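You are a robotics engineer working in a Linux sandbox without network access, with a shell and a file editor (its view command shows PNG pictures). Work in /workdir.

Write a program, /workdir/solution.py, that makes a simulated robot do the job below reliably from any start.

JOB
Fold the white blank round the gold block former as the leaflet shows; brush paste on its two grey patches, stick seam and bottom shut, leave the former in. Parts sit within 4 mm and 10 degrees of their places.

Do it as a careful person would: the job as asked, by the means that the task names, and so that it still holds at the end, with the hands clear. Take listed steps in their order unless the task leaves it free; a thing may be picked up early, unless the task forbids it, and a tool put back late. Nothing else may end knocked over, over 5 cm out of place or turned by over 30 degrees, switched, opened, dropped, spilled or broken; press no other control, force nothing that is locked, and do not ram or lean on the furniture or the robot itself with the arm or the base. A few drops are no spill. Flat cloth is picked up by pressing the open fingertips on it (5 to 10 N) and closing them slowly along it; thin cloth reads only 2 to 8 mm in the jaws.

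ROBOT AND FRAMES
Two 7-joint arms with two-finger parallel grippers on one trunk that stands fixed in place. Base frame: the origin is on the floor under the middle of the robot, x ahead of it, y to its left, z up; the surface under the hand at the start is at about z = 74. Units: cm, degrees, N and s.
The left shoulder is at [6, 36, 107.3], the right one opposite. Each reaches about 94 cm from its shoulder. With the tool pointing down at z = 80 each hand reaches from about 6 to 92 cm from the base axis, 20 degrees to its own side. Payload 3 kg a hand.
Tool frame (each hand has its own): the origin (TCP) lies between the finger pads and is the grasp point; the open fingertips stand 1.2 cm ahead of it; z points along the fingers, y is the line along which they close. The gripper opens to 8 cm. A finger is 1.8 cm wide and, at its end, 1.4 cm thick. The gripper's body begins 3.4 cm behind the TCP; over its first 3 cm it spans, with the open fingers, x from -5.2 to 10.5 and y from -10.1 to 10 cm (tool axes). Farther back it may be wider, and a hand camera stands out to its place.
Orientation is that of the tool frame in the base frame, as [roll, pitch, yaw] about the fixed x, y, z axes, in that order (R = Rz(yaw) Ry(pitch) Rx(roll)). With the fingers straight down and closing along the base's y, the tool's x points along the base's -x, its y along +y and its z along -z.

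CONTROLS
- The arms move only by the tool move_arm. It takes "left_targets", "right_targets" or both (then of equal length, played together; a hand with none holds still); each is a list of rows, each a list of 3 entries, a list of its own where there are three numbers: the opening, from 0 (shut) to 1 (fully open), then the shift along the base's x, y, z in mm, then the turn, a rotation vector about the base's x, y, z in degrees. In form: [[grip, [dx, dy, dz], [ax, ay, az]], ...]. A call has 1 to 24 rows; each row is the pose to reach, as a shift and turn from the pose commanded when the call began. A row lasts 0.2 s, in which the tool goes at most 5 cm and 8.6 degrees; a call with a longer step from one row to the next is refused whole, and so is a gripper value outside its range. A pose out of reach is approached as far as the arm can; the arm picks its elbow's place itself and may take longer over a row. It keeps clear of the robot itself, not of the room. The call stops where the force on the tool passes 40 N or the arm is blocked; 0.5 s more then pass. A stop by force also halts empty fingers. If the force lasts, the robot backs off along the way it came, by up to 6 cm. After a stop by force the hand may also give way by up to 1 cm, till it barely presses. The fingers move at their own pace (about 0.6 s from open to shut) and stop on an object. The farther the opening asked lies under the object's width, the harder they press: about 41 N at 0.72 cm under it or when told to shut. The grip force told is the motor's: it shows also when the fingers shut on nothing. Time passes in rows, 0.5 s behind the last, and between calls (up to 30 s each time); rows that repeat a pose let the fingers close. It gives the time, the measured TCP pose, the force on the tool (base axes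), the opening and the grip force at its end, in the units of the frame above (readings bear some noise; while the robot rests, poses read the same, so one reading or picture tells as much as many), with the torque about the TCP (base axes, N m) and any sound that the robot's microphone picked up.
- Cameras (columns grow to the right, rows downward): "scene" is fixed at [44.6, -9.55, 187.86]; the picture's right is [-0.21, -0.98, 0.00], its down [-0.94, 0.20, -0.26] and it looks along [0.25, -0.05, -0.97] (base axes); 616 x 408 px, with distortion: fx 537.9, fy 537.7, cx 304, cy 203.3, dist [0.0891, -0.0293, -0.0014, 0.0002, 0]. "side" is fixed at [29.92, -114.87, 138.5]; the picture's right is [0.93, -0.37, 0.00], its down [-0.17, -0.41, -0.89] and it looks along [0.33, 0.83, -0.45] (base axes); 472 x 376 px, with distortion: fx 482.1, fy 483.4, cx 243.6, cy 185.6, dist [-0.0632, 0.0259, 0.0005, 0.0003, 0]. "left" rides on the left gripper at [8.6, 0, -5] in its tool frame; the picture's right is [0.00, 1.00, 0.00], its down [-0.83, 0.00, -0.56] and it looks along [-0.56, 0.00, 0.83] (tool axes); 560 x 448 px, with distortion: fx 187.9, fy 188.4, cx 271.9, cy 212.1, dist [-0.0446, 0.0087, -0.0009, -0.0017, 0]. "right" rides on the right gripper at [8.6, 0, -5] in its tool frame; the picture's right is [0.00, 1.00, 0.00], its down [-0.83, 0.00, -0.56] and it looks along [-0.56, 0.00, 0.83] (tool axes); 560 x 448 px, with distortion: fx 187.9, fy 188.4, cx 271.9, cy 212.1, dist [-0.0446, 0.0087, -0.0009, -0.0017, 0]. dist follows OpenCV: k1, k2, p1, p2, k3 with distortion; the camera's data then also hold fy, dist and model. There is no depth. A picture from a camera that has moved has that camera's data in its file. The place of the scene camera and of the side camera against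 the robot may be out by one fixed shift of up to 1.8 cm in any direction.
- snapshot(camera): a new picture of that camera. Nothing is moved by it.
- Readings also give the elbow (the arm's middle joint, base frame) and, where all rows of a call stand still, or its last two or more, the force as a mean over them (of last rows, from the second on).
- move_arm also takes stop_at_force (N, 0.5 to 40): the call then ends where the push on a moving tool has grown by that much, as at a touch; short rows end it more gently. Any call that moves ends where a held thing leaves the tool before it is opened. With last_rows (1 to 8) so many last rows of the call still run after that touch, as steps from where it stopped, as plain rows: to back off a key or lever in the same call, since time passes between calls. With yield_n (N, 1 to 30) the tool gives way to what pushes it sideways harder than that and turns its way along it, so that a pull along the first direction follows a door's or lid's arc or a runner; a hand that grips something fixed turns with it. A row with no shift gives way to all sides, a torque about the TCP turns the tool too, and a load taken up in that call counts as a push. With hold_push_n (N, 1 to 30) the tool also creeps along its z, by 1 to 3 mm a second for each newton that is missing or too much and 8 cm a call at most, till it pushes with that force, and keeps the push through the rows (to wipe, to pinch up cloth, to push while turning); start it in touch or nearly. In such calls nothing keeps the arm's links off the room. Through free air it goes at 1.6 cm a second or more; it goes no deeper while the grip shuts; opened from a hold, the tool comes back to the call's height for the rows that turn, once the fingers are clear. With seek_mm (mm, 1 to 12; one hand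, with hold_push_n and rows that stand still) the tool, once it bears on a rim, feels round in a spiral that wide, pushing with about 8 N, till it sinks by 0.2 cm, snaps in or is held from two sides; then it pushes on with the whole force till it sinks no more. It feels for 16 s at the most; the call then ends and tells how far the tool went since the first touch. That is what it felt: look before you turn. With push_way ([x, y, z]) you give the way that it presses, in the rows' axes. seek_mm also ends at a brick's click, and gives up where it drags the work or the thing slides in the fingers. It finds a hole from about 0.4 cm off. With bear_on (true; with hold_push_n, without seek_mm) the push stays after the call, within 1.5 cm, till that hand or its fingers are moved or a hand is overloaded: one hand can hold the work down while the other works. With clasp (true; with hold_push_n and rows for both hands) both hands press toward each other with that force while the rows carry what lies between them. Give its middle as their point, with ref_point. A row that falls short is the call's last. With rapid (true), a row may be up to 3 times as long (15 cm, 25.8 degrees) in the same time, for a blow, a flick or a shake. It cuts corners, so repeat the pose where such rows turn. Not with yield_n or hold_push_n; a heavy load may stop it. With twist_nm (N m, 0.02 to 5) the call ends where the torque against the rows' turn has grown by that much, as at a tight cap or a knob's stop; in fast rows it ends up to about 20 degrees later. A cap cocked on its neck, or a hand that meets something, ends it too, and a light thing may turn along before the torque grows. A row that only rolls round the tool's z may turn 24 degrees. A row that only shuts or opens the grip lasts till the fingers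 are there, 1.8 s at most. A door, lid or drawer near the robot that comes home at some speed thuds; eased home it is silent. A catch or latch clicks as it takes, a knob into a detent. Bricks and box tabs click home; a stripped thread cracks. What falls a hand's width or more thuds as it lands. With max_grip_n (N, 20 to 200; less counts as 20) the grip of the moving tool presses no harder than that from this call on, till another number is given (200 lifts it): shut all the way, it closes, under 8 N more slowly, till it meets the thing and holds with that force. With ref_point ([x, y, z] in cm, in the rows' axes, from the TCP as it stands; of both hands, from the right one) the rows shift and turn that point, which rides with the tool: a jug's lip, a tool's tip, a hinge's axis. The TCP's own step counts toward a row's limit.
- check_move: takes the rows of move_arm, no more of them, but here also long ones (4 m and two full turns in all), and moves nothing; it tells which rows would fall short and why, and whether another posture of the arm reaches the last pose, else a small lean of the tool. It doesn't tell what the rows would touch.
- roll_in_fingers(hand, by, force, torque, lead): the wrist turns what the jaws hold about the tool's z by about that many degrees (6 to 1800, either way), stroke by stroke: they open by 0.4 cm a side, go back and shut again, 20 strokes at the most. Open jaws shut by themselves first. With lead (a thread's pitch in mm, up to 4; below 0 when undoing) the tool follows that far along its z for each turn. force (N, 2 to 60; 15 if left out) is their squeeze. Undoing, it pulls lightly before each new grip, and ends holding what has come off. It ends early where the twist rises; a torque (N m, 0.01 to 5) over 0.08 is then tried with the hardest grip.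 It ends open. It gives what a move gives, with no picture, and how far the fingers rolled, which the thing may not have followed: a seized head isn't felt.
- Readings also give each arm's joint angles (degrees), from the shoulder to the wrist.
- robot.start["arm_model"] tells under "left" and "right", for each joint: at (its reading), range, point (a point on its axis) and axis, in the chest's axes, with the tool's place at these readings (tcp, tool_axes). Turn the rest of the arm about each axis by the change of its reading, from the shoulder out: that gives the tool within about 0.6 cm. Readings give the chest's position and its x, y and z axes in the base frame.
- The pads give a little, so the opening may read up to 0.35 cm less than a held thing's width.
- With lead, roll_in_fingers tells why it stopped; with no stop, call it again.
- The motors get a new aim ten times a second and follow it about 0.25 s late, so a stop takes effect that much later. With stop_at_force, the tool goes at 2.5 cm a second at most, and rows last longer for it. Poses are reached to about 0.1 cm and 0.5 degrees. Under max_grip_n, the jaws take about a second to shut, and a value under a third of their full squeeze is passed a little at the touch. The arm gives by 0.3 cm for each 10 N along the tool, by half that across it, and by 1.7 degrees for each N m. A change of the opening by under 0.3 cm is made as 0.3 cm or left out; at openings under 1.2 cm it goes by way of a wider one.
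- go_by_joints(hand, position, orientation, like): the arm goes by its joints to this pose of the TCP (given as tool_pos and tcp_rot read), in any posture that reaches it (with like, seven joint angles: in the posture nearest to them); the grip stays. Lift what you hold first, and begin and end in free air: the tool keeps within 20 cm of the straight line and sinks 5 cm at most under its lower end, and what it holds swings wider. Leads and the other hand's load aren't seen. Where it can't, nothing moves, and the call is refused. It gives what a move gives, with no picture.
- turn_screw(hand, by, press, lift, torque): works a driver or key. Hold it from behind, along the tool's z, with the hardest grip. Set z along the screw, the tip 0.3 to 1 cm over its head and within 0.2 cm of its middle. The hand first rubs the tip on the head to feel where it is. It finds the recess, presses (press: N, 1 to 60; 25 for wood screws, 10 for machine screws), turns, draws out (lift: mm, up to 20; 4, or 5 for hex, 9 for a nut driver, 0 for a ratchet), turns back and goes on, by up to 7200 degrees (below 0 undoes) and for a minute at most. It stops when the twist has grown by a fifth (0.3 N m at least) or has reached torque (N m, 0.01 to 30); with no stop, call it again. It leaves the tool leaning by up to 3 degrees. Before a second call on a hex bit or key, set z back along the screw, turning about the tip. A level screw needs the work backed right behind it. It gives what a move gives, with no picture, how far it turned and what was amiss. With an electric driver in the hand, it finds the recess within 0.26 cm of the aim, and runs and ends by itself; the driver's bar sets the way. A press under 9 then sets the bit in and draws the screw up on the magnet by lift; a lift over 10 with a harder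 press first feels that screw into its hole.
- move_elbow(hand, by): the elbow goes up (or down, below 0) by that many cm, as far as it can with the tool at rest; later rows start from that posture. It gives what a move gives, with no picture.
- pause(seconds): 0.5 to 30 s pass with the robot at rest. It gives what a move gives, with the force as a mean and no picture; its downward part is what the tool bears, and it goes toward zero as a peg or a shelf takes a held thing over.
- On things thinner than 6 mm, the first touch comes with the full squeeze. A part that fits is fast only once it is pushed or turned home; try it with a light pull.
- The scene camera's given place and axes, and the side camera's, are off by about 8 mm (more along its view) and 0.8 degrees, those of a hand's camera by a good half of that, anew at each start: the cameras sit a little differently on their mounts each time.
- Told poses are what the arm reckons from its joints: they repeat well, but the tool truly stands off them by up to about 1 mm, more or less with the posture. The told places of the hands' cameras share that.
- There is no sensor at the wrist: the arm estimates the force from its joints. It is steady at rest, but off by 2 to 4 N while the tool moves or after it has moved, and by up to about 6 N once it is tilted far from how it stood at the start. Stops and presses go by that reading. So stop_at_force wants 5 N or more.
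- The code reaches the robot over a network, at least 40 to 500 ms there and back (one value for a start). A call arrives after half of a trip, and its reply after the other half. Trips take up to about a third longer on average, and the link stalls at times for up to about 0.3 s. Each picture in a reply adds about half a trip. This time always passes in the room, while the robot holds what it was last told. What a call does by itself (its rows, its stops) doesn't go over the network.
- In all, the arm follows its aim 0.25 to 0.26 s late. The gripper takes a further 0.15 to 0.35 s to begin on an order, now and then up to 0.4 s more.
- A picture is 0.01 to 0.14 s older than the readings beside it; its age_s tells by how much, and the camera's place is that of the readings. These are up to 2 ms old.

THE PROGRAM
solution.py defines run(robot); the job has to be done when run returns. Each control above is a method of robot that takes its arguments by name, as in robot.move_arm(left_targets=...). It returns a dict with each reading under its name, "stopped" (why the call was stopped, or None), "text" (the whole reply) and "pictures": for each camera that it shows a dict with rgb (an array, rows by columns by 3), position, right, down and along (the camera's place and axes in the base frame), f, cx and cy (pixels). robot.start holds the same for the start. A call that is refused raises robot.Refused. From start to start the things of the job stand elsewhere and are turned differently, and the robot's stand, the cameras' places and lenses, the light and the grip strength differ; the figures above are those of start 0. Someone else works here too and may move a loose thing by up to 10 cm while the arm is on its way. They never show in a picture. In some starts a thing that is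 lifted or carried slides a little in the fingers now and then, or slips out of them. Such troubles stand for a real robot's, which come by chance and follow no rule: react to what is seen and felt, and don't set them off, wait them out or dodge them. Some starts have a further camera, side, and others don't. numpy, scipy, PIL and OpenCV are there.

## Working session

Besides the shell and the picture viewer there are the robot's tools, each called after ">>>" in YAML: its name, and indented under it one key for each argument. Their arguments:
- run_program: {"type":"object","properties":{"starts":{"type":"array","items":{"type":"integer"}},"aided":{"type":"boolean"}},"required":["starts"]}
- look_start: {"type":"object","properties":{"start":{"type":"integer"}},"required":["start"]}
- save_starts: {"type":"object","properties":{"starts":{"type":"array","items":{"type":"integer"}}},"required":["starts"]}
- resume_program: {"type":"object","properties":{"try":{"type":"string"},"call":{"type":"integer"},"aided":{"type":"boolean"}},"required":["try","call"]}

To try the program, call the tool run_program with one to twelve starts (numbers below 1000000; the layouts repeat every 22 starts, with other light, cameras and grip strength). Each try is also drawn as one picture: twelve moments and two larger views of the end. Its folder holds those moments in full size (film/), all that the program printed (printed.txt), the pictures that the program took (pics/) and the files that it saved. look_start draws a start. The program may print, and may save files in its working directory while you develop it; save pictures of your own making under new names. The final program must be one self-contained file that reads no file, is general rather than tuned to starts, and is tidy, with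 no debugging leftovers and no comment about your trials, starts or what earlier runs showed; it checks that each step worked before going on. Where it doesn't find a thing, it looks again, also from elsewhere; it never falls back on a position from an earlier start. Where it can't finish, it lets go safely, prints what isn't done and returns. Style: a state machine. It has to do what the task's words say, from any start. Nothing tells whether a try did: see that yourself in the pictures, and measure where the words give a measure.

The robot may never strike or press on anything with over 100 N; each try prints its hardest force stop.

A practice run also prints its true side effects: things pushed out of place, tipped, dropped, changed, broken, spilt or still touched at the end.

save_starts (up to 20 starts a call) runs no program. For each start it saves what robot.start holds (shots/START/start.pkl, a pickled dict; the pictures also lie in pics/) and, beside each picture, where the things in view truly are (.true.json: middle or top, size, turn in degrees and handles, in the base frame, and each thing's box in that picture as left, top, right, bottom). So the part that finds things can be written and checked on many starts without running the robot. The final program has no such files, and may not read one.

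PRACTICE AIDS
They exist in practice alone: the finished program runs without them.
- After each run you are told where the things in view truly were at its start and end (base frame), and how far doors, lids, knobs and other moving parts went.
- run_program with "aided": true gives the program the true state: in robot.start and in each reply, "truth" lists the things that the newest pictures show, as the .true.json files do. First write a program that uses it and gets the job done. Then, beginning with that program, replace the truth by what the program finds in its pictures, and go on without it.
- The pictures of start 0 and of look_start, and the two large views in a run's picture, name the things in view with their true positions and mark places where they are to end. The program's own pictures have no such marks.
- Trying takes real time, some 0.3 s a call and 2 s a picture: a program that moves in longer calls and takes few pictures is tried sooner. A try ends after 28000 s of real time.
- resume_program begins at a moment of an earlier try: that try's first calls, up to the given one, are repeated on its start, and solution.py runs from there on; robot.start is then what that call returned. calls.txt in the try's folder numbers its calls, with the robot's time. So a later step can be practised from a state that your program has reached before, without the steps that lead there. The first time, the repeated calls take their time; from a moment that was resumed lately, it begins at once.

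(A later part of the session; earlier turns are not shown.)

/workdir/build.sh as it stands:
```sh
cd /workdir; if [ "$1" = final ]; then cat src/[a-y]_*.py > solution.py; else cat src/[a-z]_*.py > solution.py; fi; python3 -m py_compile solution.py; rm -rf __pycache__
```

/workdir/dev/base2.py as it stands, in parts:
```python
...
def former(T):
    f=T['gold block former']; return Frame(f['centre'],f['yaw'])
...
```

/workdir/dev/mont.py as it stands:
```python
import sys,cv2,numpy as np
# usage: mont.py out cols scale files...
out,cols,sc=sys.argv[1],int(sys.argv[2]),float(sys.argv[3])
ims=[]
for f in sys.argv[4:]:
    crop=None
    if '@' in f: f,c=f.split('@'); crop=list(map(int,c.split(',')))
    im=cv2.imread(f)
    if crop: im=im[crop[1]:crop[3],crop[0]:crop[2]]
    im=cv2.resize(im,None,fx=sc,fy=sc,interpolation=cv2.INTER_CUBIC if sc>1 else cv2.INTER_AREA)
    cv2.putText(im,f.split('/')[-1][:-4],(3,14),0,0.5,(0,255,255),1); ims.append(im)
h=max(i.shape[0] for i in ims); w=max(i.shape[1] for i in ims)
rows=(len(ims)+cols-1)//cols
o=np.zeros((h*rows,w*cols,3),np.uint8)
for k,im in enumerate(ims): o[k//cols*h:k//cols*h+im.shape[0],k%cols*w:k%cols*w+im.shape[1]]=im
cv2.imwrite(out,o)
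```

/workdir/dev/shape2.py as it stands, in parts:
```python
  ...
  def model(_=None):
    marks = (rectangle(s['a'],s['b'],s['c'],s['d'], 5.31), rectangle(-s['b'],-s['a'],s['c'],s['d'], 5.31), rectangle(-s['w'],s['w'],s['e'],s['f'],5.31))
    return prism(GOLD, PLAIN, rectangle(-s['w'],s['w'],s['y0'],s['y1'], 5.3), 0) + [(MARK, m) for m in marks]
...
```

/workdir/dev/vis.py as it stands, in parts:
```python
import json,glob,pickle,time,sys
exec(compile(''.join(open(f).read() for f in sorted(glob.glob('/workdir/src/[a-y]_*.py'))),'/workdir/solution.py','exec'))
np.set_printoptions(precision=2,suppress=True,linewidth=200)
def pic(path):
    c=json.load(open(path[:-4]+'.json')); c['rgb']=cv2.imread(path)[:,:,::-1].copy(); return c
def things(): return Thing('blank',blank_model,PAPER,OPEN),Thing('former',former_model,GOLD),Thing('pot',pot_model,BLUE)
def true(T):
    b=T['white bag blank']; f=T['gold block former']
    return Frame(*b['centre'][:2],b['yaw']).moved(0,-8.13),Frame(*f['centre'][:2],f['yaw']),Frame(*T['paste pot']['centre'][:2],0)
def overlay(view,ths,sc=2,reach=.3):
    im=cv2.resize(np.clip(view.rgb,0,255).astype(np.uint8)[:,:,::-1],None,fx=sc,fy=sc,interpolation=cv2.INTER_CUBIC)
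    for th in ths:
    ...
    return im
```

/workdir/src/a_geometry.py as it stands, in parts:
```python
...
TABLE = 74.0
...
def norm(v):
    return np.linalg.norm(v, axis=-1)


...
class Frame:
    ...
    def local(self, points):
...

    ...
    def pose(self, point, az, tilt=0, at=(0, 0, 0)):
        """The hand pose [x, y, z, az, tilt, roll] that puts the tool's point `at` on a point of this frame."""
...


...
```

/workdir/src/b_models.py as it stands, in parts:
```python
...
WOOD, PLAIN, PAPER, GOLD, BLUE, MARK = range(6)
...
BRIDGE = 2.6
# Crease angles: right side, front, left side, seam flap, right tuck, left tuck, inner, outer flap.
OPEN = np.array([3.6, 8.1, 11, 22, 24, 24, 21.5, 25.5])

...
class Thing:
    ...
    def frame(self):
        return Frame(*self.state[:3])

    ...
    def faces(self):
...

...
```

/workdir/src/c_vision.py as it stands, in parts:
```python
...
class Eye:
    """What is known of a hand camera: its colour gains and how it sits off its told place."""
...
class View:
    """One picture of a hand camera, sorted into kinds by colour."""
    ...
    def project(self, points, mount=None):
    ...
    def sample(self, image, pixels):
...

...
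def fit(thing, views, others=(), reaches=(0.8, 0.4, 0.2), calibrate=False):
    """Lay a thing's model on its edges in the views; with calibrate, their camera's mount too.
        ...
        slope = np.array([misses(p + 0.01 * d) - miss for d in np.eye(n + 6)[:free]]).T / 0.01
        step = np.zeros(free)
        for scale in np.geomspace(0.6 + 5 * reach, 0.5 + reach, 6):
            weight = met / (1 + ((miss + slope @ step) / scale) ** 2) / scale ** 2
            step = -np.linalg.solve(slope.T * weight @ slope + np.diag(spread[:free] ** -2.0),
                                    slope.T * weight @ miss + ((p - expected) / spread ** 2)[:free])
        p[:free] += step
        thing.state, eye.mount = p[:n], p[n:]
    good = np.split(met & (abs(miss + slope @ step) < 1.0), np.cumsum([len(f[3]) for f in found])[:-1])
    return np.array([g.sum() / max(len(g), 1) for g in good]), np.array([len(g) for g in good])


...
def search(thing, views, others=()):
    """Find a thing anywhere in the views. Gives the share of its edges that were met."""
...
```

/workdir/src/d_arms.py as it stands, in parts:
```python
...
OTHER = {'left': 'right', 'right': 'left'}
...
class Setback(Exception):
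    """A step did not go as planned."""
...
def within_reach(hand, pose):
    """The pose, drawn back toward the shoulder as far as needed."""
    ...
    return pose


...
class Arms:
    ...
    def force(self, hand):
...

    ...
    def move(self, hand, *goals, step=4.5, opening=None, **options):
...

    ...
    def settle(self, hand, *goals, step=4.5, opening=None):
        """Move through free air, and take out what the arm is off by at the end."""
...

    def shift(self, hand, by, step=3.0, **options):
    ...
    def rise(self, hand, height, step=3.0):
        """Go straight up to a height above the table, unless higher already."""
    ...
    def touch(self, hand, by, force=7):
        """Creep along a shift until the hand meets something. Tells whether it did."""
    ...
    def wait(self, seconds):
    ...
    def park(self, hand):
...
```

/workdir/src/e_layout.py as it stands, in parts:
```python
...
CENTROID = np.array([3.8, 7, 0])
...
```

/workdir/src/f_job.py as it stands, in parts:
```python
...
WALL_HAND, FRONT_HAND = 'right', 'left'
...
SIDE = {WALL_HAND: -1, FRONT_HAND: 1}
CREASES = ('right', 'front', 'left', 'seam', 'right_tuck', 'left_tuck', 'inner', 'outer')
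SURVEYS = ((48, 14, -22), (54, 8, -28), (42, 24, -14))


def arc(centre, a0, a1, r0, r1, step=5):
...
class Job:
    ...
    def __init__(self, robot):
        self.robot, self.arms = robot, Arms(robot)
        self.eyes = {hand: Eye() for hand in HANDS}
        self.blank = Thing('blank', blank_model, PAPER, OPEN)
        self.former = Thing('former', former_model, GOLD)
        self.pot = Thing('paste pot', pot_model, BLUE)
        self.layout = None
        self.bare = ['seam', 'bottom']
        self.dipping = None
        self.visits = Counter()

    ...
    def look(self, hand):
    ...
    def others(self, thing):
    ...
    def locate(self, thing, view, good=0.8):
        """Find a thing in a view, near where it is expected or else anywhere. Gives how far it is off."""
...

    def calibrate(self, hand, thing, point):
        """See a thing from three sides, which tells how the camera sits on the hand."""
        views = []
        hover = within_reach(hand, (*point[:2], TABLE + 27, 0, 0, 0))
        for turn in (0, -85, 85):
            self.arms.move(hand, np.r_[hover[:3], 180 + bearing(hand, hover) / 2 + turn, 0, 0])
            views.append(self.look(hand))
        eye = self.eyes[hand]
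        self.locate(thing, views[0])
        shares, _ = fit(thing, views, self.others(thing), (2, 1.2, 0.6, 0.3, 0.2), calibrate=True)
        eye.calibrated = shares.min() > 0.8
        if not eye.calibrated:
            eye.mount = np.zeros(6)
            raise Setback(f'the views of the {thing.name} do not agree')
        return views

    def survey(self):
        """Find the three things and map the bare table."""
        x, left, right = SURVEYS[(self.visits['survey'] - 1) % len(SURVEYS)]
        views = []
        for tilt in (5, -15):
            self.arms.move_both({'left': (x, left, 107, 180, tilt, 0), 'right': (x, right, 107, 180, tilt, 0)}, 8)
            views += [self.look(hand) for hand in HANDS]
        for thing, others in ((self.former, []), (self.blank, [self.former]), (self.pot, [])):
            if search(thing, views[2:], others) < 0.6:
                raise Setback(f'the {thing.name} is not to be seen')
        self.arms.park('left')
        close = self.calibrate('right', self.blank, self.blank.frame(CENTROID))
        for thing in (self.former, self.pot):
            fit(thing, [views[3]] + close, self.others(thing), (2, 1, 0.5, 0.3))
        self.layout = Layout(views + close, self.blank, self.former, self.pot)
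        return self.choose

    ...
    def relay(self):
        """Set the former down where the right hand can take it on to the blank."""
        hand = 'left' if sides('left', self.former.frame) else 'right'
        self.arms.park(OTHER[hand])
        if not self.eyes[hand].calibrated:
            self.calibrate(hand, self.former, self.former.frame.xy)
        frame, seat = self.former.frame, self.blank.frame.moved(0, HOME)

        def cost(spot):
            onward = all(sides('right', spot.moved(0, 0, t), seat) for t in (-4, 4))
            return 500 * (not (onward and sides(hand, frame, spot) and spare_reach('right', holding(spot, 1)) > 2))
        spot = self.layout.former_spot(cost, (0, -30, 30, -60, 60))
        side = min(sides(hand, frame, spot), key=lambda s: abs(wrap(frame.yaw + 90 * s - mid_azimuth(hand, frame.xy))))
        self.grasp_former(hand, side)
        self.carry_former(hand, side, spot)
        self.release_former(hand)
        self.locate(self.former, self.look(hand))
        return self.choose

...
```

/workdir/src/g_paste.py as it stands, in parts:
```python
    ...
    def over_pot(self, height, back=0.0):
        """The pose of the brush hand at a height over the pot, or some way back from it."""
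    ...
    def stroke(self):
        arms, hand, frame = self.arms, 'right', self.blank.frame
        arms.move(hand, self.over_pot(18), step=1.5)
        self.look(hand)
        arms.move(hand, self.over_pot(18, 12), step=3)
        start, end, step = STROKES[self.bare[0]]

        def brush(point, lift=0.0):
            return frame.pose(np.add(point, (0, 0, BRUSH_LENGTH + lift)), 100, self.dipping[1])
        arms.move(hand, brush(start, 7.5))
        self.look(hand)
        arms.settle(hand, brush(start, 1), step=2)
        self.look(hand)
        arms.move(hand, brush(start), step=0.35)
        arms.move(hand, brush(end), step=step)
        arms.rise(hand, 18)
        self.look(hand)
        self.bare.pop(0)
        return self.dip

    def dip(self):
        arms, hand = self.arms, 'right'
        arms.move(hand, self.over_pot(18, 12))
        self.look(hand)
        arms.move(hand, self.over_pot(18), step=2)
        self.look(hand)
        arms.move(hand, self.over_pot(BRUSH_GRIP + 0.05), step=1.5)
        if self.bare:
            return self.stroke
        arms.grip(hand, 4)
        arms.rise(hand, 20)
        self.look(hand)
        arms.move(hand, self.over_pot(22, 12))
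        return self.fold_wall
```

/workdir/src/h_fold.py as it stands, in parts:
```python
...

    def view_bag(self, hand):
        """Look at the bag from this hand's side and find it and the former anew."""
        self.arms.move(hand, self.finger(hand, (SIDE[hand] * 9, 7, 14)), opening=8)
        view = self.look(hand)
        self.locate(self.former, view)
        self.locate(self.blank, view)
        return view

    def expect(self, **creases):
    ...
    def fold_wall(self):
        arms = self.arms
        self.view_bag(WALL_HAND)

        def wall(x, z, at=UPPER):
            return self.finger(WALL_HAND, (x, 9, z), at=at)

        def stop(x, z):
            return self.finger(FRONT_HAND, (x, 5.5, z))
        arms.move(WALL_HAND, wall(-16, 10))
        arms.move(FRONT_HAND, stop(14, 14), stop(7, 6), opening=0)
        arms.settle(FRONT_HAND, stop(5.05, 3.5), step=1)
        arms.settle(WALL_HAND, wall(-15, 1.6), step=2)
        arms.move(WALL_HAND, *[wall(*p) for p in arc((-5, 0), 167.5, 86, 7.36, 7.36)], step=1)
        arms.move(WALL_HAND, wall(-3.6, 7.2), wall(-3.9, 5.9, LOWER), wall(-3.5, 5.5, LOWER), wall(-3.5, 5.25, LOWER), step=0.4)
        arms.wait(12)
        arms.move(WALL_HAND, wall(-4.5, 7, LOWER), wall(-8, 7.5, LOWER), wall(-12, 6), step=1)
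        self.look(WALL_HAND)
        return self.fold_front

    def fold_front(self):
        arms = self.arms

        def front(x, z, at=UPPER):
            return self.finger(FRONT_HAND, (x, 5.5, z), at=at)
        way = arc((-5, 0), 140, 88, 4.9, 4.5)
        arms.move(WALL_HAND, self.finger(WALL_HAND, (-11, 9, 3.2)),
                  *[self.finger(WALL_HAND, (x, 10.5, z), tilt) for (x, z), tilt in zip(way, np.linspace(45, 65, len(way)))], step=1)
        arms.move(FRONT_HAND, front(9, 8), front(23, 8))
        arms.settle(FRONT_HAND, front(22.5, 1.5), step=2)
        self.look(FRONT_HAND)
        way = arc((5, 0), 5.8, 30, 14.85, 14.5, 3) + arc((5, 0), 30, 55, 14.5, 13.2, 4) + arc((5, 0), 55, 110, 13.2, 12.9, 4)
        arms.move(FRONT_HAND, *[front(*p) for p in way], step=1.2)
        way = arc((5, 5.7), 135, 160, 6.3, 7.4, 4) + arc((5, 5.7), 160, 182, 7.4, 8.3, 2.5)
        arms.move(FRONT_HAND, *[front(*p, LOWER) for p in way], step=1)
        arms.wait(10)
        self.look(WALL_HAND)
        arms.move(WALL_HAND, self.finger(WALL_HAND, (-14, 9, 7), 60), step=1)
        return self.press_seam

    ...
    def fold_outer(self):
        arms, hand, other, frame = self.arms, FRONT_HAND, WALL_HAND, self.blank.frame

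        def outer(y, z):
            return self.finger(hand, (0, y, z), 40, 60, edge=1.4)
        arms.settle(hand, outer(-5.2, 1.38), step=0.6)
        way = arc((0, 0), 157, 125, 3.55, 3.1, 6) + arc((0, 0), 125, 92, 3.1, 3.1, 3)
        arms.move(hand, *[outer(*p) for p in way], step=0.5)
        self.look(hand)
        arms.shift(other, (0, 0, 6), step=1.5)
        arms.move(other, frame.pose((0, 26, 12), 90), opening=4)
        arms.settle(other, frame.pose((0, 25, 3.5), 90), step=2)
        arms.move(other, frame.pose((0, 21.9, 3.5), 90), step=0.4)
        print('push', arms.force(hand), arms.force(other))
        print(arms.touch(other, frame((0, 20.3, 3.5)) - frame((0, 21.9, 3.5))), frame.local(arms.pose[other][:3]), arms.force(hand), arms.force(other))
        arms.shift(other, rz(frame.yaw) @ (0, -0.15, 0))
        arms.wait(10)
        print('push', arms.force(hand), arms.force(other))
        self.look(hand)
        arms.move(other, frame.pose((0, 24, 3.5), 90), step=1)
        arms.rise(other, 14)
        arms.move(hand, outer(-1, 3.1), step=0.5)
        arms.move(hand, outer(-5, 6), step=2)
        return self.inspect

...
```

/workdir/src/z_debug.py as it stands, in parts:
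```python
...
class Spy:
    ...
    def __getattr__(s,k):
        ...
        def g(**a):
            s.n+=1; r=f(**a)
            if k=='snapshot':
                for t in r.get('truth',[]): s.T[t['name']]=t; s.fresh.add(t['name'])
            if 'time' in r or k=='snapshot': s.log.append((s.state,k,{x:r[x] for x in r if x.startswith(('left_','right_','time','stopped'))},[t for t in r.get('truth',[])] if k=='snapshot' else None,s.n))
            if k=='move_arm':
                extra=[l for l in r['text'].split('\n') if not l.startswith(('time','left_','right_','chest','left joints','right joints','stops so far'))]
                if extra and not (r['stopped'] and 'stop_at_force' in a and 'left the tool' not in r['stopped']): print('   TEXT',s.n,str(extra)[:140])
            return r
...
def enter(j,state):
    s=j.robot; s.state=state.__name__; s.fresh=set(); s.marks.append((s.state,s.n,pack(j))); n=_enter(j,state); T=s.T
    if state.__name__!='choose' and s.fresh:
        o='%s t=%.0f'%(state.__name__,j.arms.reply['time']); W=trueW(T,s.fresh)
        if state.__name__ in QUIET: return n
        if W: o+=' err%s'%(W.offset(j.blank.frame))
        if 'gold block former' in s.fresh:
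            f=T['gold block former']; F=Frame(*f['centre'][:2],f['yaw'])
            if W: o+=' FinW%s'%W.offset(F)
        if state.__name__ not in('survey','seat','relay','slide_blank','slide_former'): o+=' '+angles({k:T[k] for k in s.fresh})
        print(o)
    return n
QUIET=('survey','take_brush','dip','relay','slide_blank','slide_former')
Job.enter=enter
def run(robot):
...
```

View /workdir/pics/a.png

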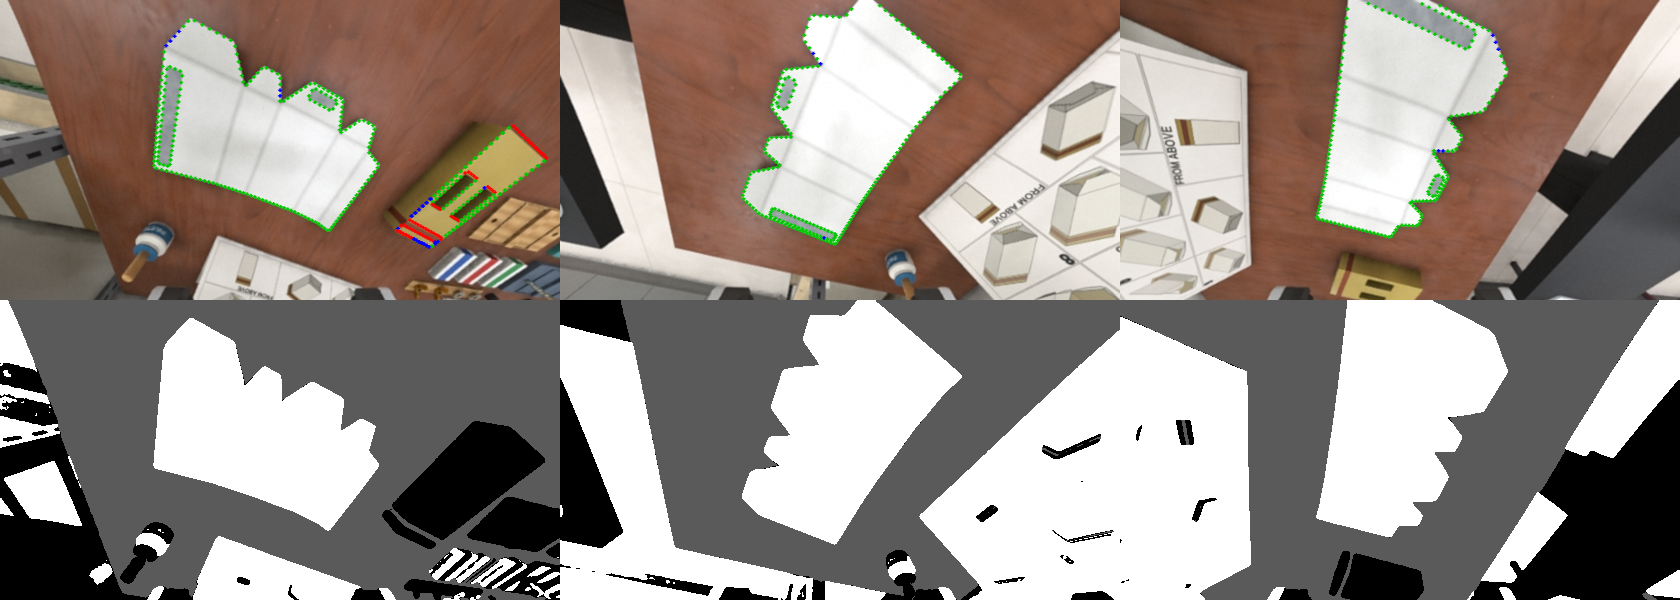

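```bash
cd /workdir && python3 - <<'E'
s=open('src/f_job.py').read()
s=s.replace("""        self.locate(thing, views[0])
        shares, _ = fit(thing, views, self.others(thing), (2, 1.2, 0.6, 0.3, 0.2), calibrate=True)
        eye.calibrated = shares.min() > 0.8
        if not eye.calibrated:
            eye.mount = np.zeros(6)
            raise Setback(f'the views of the {thing.name} do not agree')
        return views
""","""        for _ in range(2):
            shares, _ = fit(thing, views, self.others(thing), (2, 1.2, 0.6, 0.3, 0.2), calibrate=True)
            eye.calibrated = shares.min() > 0.8
            if eye.calibrated:
                return views
            eye.mount = np.zeros(6)
            search(thing, views, self.others(thing))
        raise Setback(f'the views of the {thing.name} do not agree')
""")
open('src/f_job.py','w').write(s)
s=open('src/c_vision.py').read()
s=s.replace("""    good = np.split(met & (abs(miss + slope @ step) < 1.0), np.cumsum([len(f[3]) for f in found])[:-1])
""","""    close = abs(miss + slope @ step) < (1.0 if calibrate or eye.calibrated else 1.5)
    good = np.split(met & close, np.cumsum([len(f[3]) for f in found])[:-1])
""")
open('src/c_vision.py','w').write(s)
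E
python3 - <<'E'
import pickle
log,_,marks=pickle.load(open('/workdir/runs/028_start6/log.pkl','rb'))
print([(l[0],l[4]) for l in log if l[1]=='snapshot'])
E
python3 dev/mont.py pics/a.png 4 0.7 $(ls runs/028_start6/pics/*_right.png | sed -n '11,26p' | sed 's/$/@0,0,560,340/')
```

```text
[('survey', 2), ('survey', 3), ('survey', 5), ('survey', 6), ('survey', 9), ('survey', 11), ('survey', 14), ('seat', 16), ('seat', 33), ('seat', 35), ('seat', 47), ('take_brush', 49), ('take_brush', 51), ('take_brush', 55), ('stroke', 57), ('stroke', 60), ('stroke', 63), ('stroke', 67), ('dip', 69), ('dip', 71), ('stroke', 74), ('stroke', 77), ('stroke', 80), ('stroke', 84), ('dip', 86), ('dip', 88), ('dip', 92), ('fold_wall', 95), ('fold_wall', 106), ('fold_front', 111), ('fold_front', 116), ('press_seam', 133), ('fold_tucks', 144), ('fold_tucks', 148), ('fold_tucks', 159), ('fold_tucks', 163), ('fold_inner', 172), ('fold_outer', 175), ('fold_outer', 184), ('inspect', 193)]
```

View /workdir/pics/a.png

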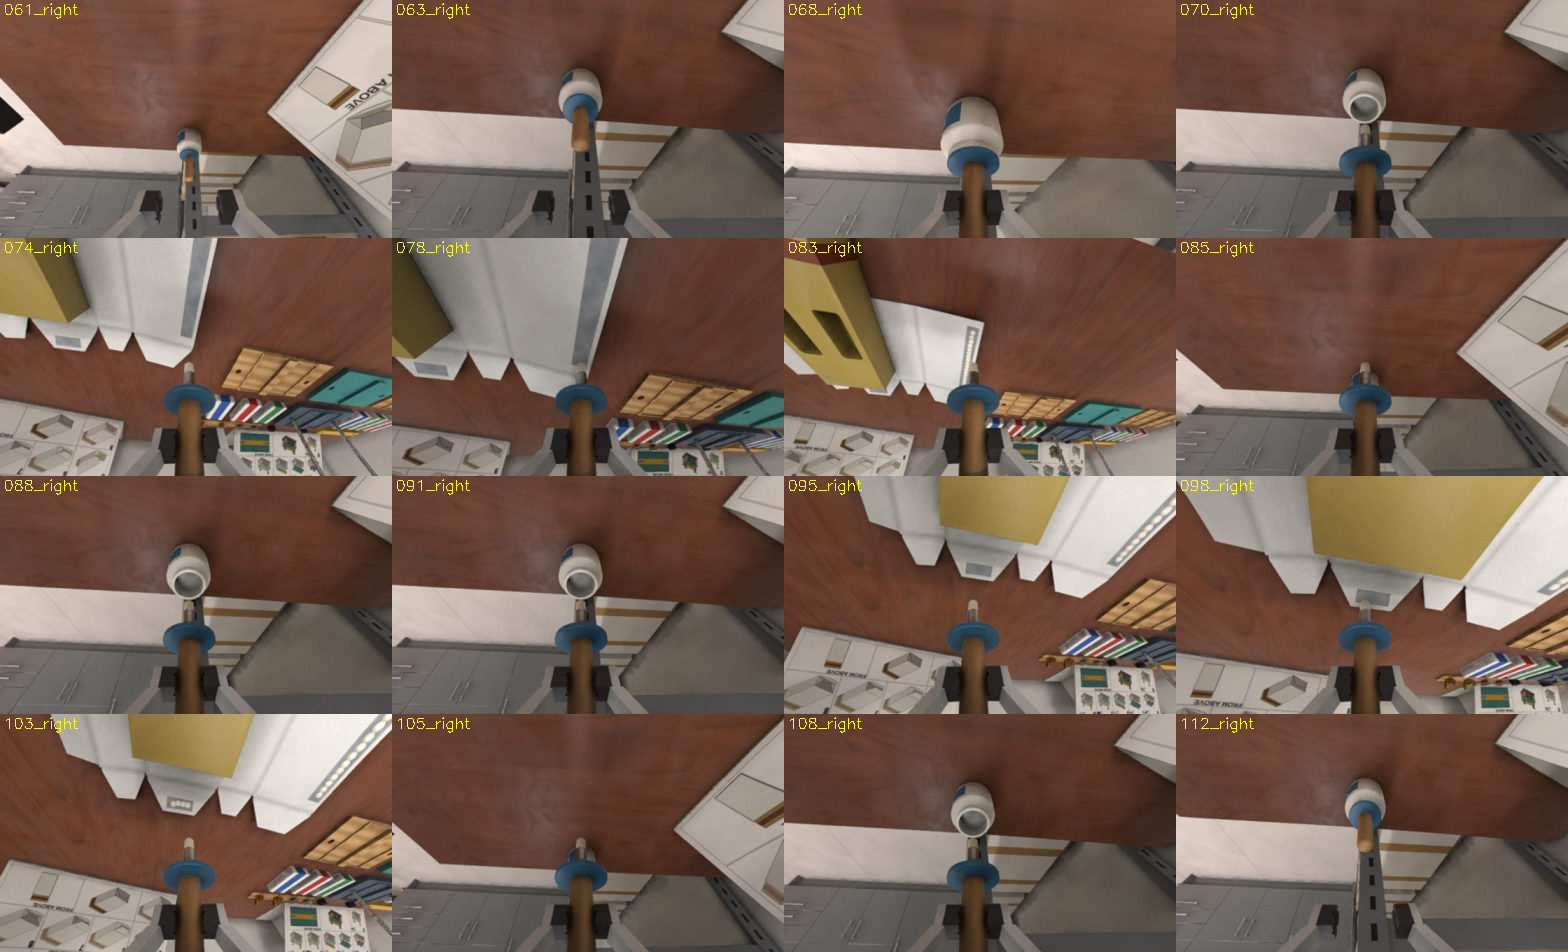

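```bash
cd /workdir && python3 dev/mont.py pics/a.png 4 0.7 $(ls runs/028_start6/pics/*_{left,right}.png | sort | tail -13 | grep -v XXX | head -13 | awk 'NR!=4')
```

```text
(no output)
```

View /workdir/pics/a.png

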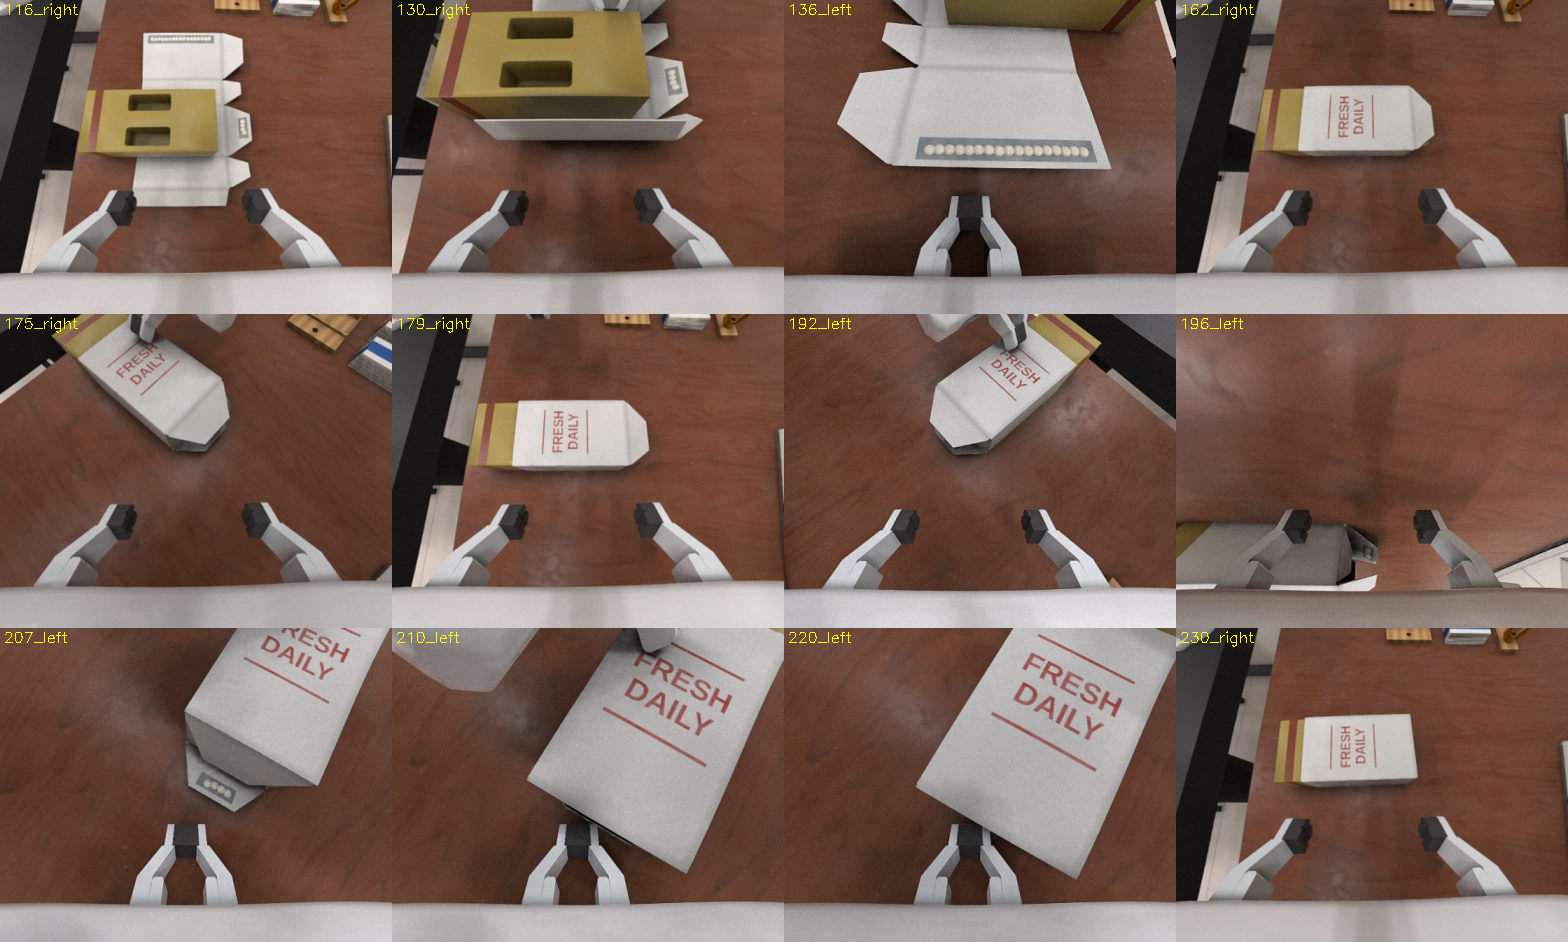

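```bash
cd /workdir && cat >> src/c_vision.py <<'E'


def crease_angle(blank, view, creases):
    """The angle that the given creases must share for the blank's outline to be the one in a view."""
    seen = np.where(view.masks[WOOD] | view.masks[GOLD], -1, 1)

    def agreement(angle):
        angles = blank.state[3:].copy()
        angles[[CREASES.index(name) for name in creases]] = angle
        drawn = np.zeros(seen.shape, np.uint8)
        for _, corners in blank.model(angles):
            cv2.fillConvexPoly(drawn, np.rint(view.project(blank.frame(corners))).astype(np.int32), 1)
        return (drawn * seen).sum()
    return max(range(90, 9, -4), key=agreement)


def paste_cover(blank, view, patch):
    """The share of a grey patch's length that shows the paste, which is as light as the paper."""
    corners = [c for kind, c in blank.faces() if kind == MARK][PATCHES.index(patch)]
    across, along = sorted((corners[1] - corners[0], corners[3] - corners[0]), key=norm)
    line = corners.mean(0) + np.linspace(-0.4, 0.4, 25)[:, None] * along
    grey = view.rgb[..., 0]
    inside = view.sample(grey, view.project(line[:, None] + np.linspace(-0.25, 0.25, 7)[:, None] * across))
    beside = view.sample(grey, view.project(line[:, None] + np.array([[-0.7], [0.7]]) * across))
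    return np.mean(inside.max(1) > 0.88 * np.median(beside.max(1)))
E
python3 - <<'E'
s=open('/workdir/src/f_job.py').read()
s=s.replace("CREASES = ('right', 'front', 'left', 'seam', 'right_tuck', 'left_tuck', 'inner', 'outer')\n","")
s=s.replace("self.bare = ['seam', 'bottom']","self.bare = list(PATCHES)")
open('/workdir/src/f_job.py','w').write(s)
s=open('/workdir/src/b_models.py').read()
s=s.replace("# Crease angles: right side, front, left side, seam flap, right tuck, left tuck, inner, outer flap.\n","CREASES = ('right', 'front', 'left', 'seam', 'right_tuck', 'left_tuck', 'inner', 'outer')\nPATCHES = ('seam', 'bottom')\n")
open('/workdir/src/b_models.py','w').write(s)
E
cat >> dev/vis.py <<'E'
def load(run):
    log,_,marks=pickle.load(open(f'/workdir/runs/{run}/log.pkl','rb'))
    fs=sorted(glob.glob(f'/workdir/runs/{run}/pics/*_left.png')+glob.glob(f'/workdir/runs/{run}/pics/*_right.png'))
    snaps=[l for l in log if l[1]=='snapshot']; fs=fs[len(fs)-len(snaps):]; out=[]
    for l,f in zip(snaps,fs):
        k=max(i for i,m in enumerate(marks) if m[1]<l[4]); d=marks[k][2]; nd=marks[min(k+1,len(marks)-1)][2]
        out.append(dict(state=l[0],file=f,hand=f.split('_')[-1][:-4],T={t['name']:t for t in l[3]},before=d,after=nd,n=l[4],read=[x for x in log if x[4]<l[4] and x[1]!='snapshot'][-1][2]))
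    return out
def restore(s,key='before'):
    th=things()
    for t,(a,b) in zip(th,s[key]['things']): t.state,t.angles=a.copy(),b.copy()
    e=Eye(); e.__dict__.update(s['after']['eyes'][s['hand']])
    return th,View(pic(s['file']),e)
TN=dict(zip(CREASES,['right side','front','left side','seam flap','right tuck','left tuck','inner bottom flap','outer bottom flap']))
def tang(T,c): return T.get('white bag blank '+TN[c],{}).get('now')
E
cat > dev/t8.py <<'E'
exec(open('/workdir/dev/vis.py').read())
S=load(sys.argv[1])
for s in S:
    (b,f,p),v=restore(s)
    st=s['state']; o=''
    if st=='seat' or st=='fold_wall':
        (b,f,p),v=restore(s,'after'); o=[paste_cover(b,v,x) for x in PATCHES]
    cs={'fold_wall':('left','seam'),'press_seam':CREASES[:4],'fold_tucks':CREASES[4:6],'fold_inner':('inner',),'inspect':('outer',)}.get(st)
    if st=='fold_inner': b.state[7:9]=80
    if st=='inspect': b.state[7:]=90
    if cs: o=(o,cs,crease_angle(b,v,cs),[tang(s['T'],c) for c in cs])
    if o: print(st,s['file'][-13:],o)
print([s['T'].get('paste pot brush') for s in S if s['state']=='stroke'][0])
E
python3 dev/t8.py 028_start6
```

```text
seat 019_right.png [np.float64(1.0), np.float64(1.0)]
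seat 042_right.png [np.float64(0.0), np.float64(1.0)]
seat 044_right.png [np.float64(0.0), np.float64(1.0)]
seat 058_right.png [np.float64(0.0), np.float64(0.0)]
fold_wall 116_right.png ([np.float64(1.0), np.float64(0.88)], ('left', 'seam'), 14, [11.0, 22.0])
fold_wall 130_right.png ([np.float64(0.76), np.float64(0.84)], ('left', 'seam'), 54, [50.7, 53.6])
press_seam 162_right.png ('', ('right', 'front', 'left', 'seam'), 90, [91.0, 89.2, 89.5, 90.4])
fold_tucks 175_right.png ('', ('right_tuck', 'left_tuck'), 26, [24.0, 68.6])
fold_tucks 179_right.png ('', ('right_tuck', 'left_tuck'), 30, [24.0, 68.6])
fold_tucks /192_left.png ('', ('right_tuck', 'left_tuck'), 18, [73.8, 68.6])
fold_tucks /196_left.png ('', ('right_tuck', 'left_tuck'), 78, [73.8, 68.6])
fold_inner /207_left.png ('', ('inner',), 50, [72.8])
inspect 230_right.png ('', ('outer',), 74, [90.7])
{'name': 'paste pot brush', 'centre': [64.1, -46.7, 88.9], 'size': [4.4, 4.4, 11.2], 'yaw': -67.0, 'tilt': 0, 'foot_top_z': [83.3, 94.5]}
```

```bash
cd /workdir && python3 - <<'E'
s=open('src/f_job.py').read()
s=s.replace("""    def calibrate(self, hand, thing, point):
        \"\"\"See a thing from three sides, which tells how the camera sits on the hand.\"\"\"
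        views = []
        hover = within_reach(hand, (*point[:2], TABLE + 27, 0, 0, 0))
""","""    def calibrate(self, hand):
        \"\"\"See the blank from three sides, which tells how the camera sits on the hand.\"\"\"
        views, thing = [], self.blank
        hover = within_reach(hand, (*thing.frame(CENTROID)[:2], TABLE + 27, 0, 0, 0))
        self.arms.park(OTHER[hand])
""")
s=s.replace("""        self.arms.park('left')
        close = self.calibrate('right', self.blank, self.blank.frame(CENTROID))
""","""        self.calibrate('left')
        close = self.calibrate('right')
""")
s=s.replace("""        if not self.eyes[hand].calibrated:
            self.calibrate(hand, self.former, self.former.frame.xy)
""","")
open('src/f_job.py','w').write(s)
s=open('src/h_fold.py').read()
s=s.replace("""        self.view_bag(WALL_HAND)

        def wall""","""        view = self.view_bag(WALL_HAND)
        print('paste', [paste_cover(self.blank, view, p) for p in PATCHES])

        def wall""")
s=s.replace("""        self.look(WALL_HAND)
        return self.fold_front""","""        print('wall', crease_angle(self.blank, self.look(WALL_HAND), ('left', 'seam')))
        return self.fold_front""")
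s=s.replace("""        self.look(FRONT_HAND)
        way = arc((5, 0), 5.8""","""        way = arc((5, 0), 5.8""")
s=s.replace("""        arms.wait(10)
        self.look(WALL_HAND)
""","""        arms.wait(10)
""")
s=s.replace("""        self.view_bag(WALL_HAND)
        return self.fold_tucks""","""        print('tube', crease_angle(self.blank, self.view_bag(WALL_HAND), CREASES[:4]))
        return self.fold_tucks""")
s=s.replace("""            self.look(hand)
            if hand""","""            if hand""")
s=s.replace("""        self.look(FRONT_HAND)
        arms.rise(FRONT_HAND, 12)""","""        print('tucks', crease_angle(self.blank, self.look(FRONT_HAND), CREASES[4:6]))
        self.expect(left_tuck=80, right_tuck=80)
        arms.rise(FRONT_HAND, 12)""")
s=s.replace("""        self.look(hand)
        return self.fold_outer""","""        print('inner', crease_angle(self.blank, self.look(hand), ('inner',)))
        return self.fold_outer""")
s=s.replace("""        self.look(hand)
        arms.shift(other, (0, 0, 6)""","""        arms.shift(other, (0, 0, 6)""")
s=s.replace("""        print('push', arms.force(hand), arms.force(other))
        print(arms.touch(other, frame((0, 20.3, 3.5)) - frame((0, 21.9, 3.5))), frame.local(arms.pose[other][:3]), arms.force(hand), arms.force(other))
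""","""        print('push', arms.touch(other, frame((0, 20.3, 3.5)) - frame((0, 21.9, 3.5))), frame.local(arms.pose[other][:3])[1].round(2), end=' ')
""")
s=s.replace("""        print('push', arms.force(hand), arms.force(other))
        self.look(hand)
""","""        print(arms.force(hand), arms.force(other))
""")
s=s.replace("""        self.view_bag(WALL_HAND)
        arms.park""","""        print('outer', crease_angle(self.blank, self.view_bag(WALL_HAND, 1), ('outer',)))
        arms.park""")
s=s.replace("def view_bag(self, hand):","def view_bag(self, hand, y=7):").replace("(SIDE[hand] * 9, 7, 14)","(SIDE[hand] * 9, y, 14)")
open('src/h_fold.py','w').write(s)
s=open('src/g_paste.py').read()
s=s.replace("""        arms.settle(hand, brush(start, 1), step=2)
        self.look(hand)
""","""        arms.settle(hand, brush(start, 1), step=2)
""").replace("""        arms.move(hand, self.over_pot(18, 12))
        self.look(hand)
        arms.move(hand, self.over_pot(18), step=2)""","""        arms.move(hand, self.over_pot(18, 12))
        arms.move(hand, self.over_pot(18), step=2)""")
open('src/g_paste.py','w').write(s)
s=open('src/z_debug.py').read()
s=s.replace("""            if 'time' in r or k==""","""                b=s.T.get('paste pot brush')
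                if s.state in('stroke','dip') and b and 'paste pot brush' in [t['name'] for t in r.get('truth',[])] and s.last['right_width']<2.5:
                    d=np.array(b['centre'])-s.last['right_tool_pos']+[0,0,3.2]
                    if norm(d)>0.3 or b['tilt']>1: print('   BRUSH',s.n,d,b['tilt'])
            elif 'time' in r: s.last=r
            if 'time' in r or k==""")
s=s.replace("QUIET=('survey','take_brush',","QUIET=('survey','take_brush','stroke','seat',")
s=s.replace("o+=' '+angles({k:T[k] for k in s.fresh})","o+=' '+angles({k:T[k] for k in s.fresh if any(x in k for x in SHOW.get(state.__name__,'a'))})")
s=s.replace("Job.enter=enter","SHOW={'fold_wall':('outer','side','seam','front'),'press_seam':('side','seam','front'),'fold_tucks':('tuck',),'fold_inner':('inner',),'inspect':()}\nJob.enter=enter")
open('src/z_debug.py','w').write(s)
E
sh build.sh
```

```text
(no output)
```

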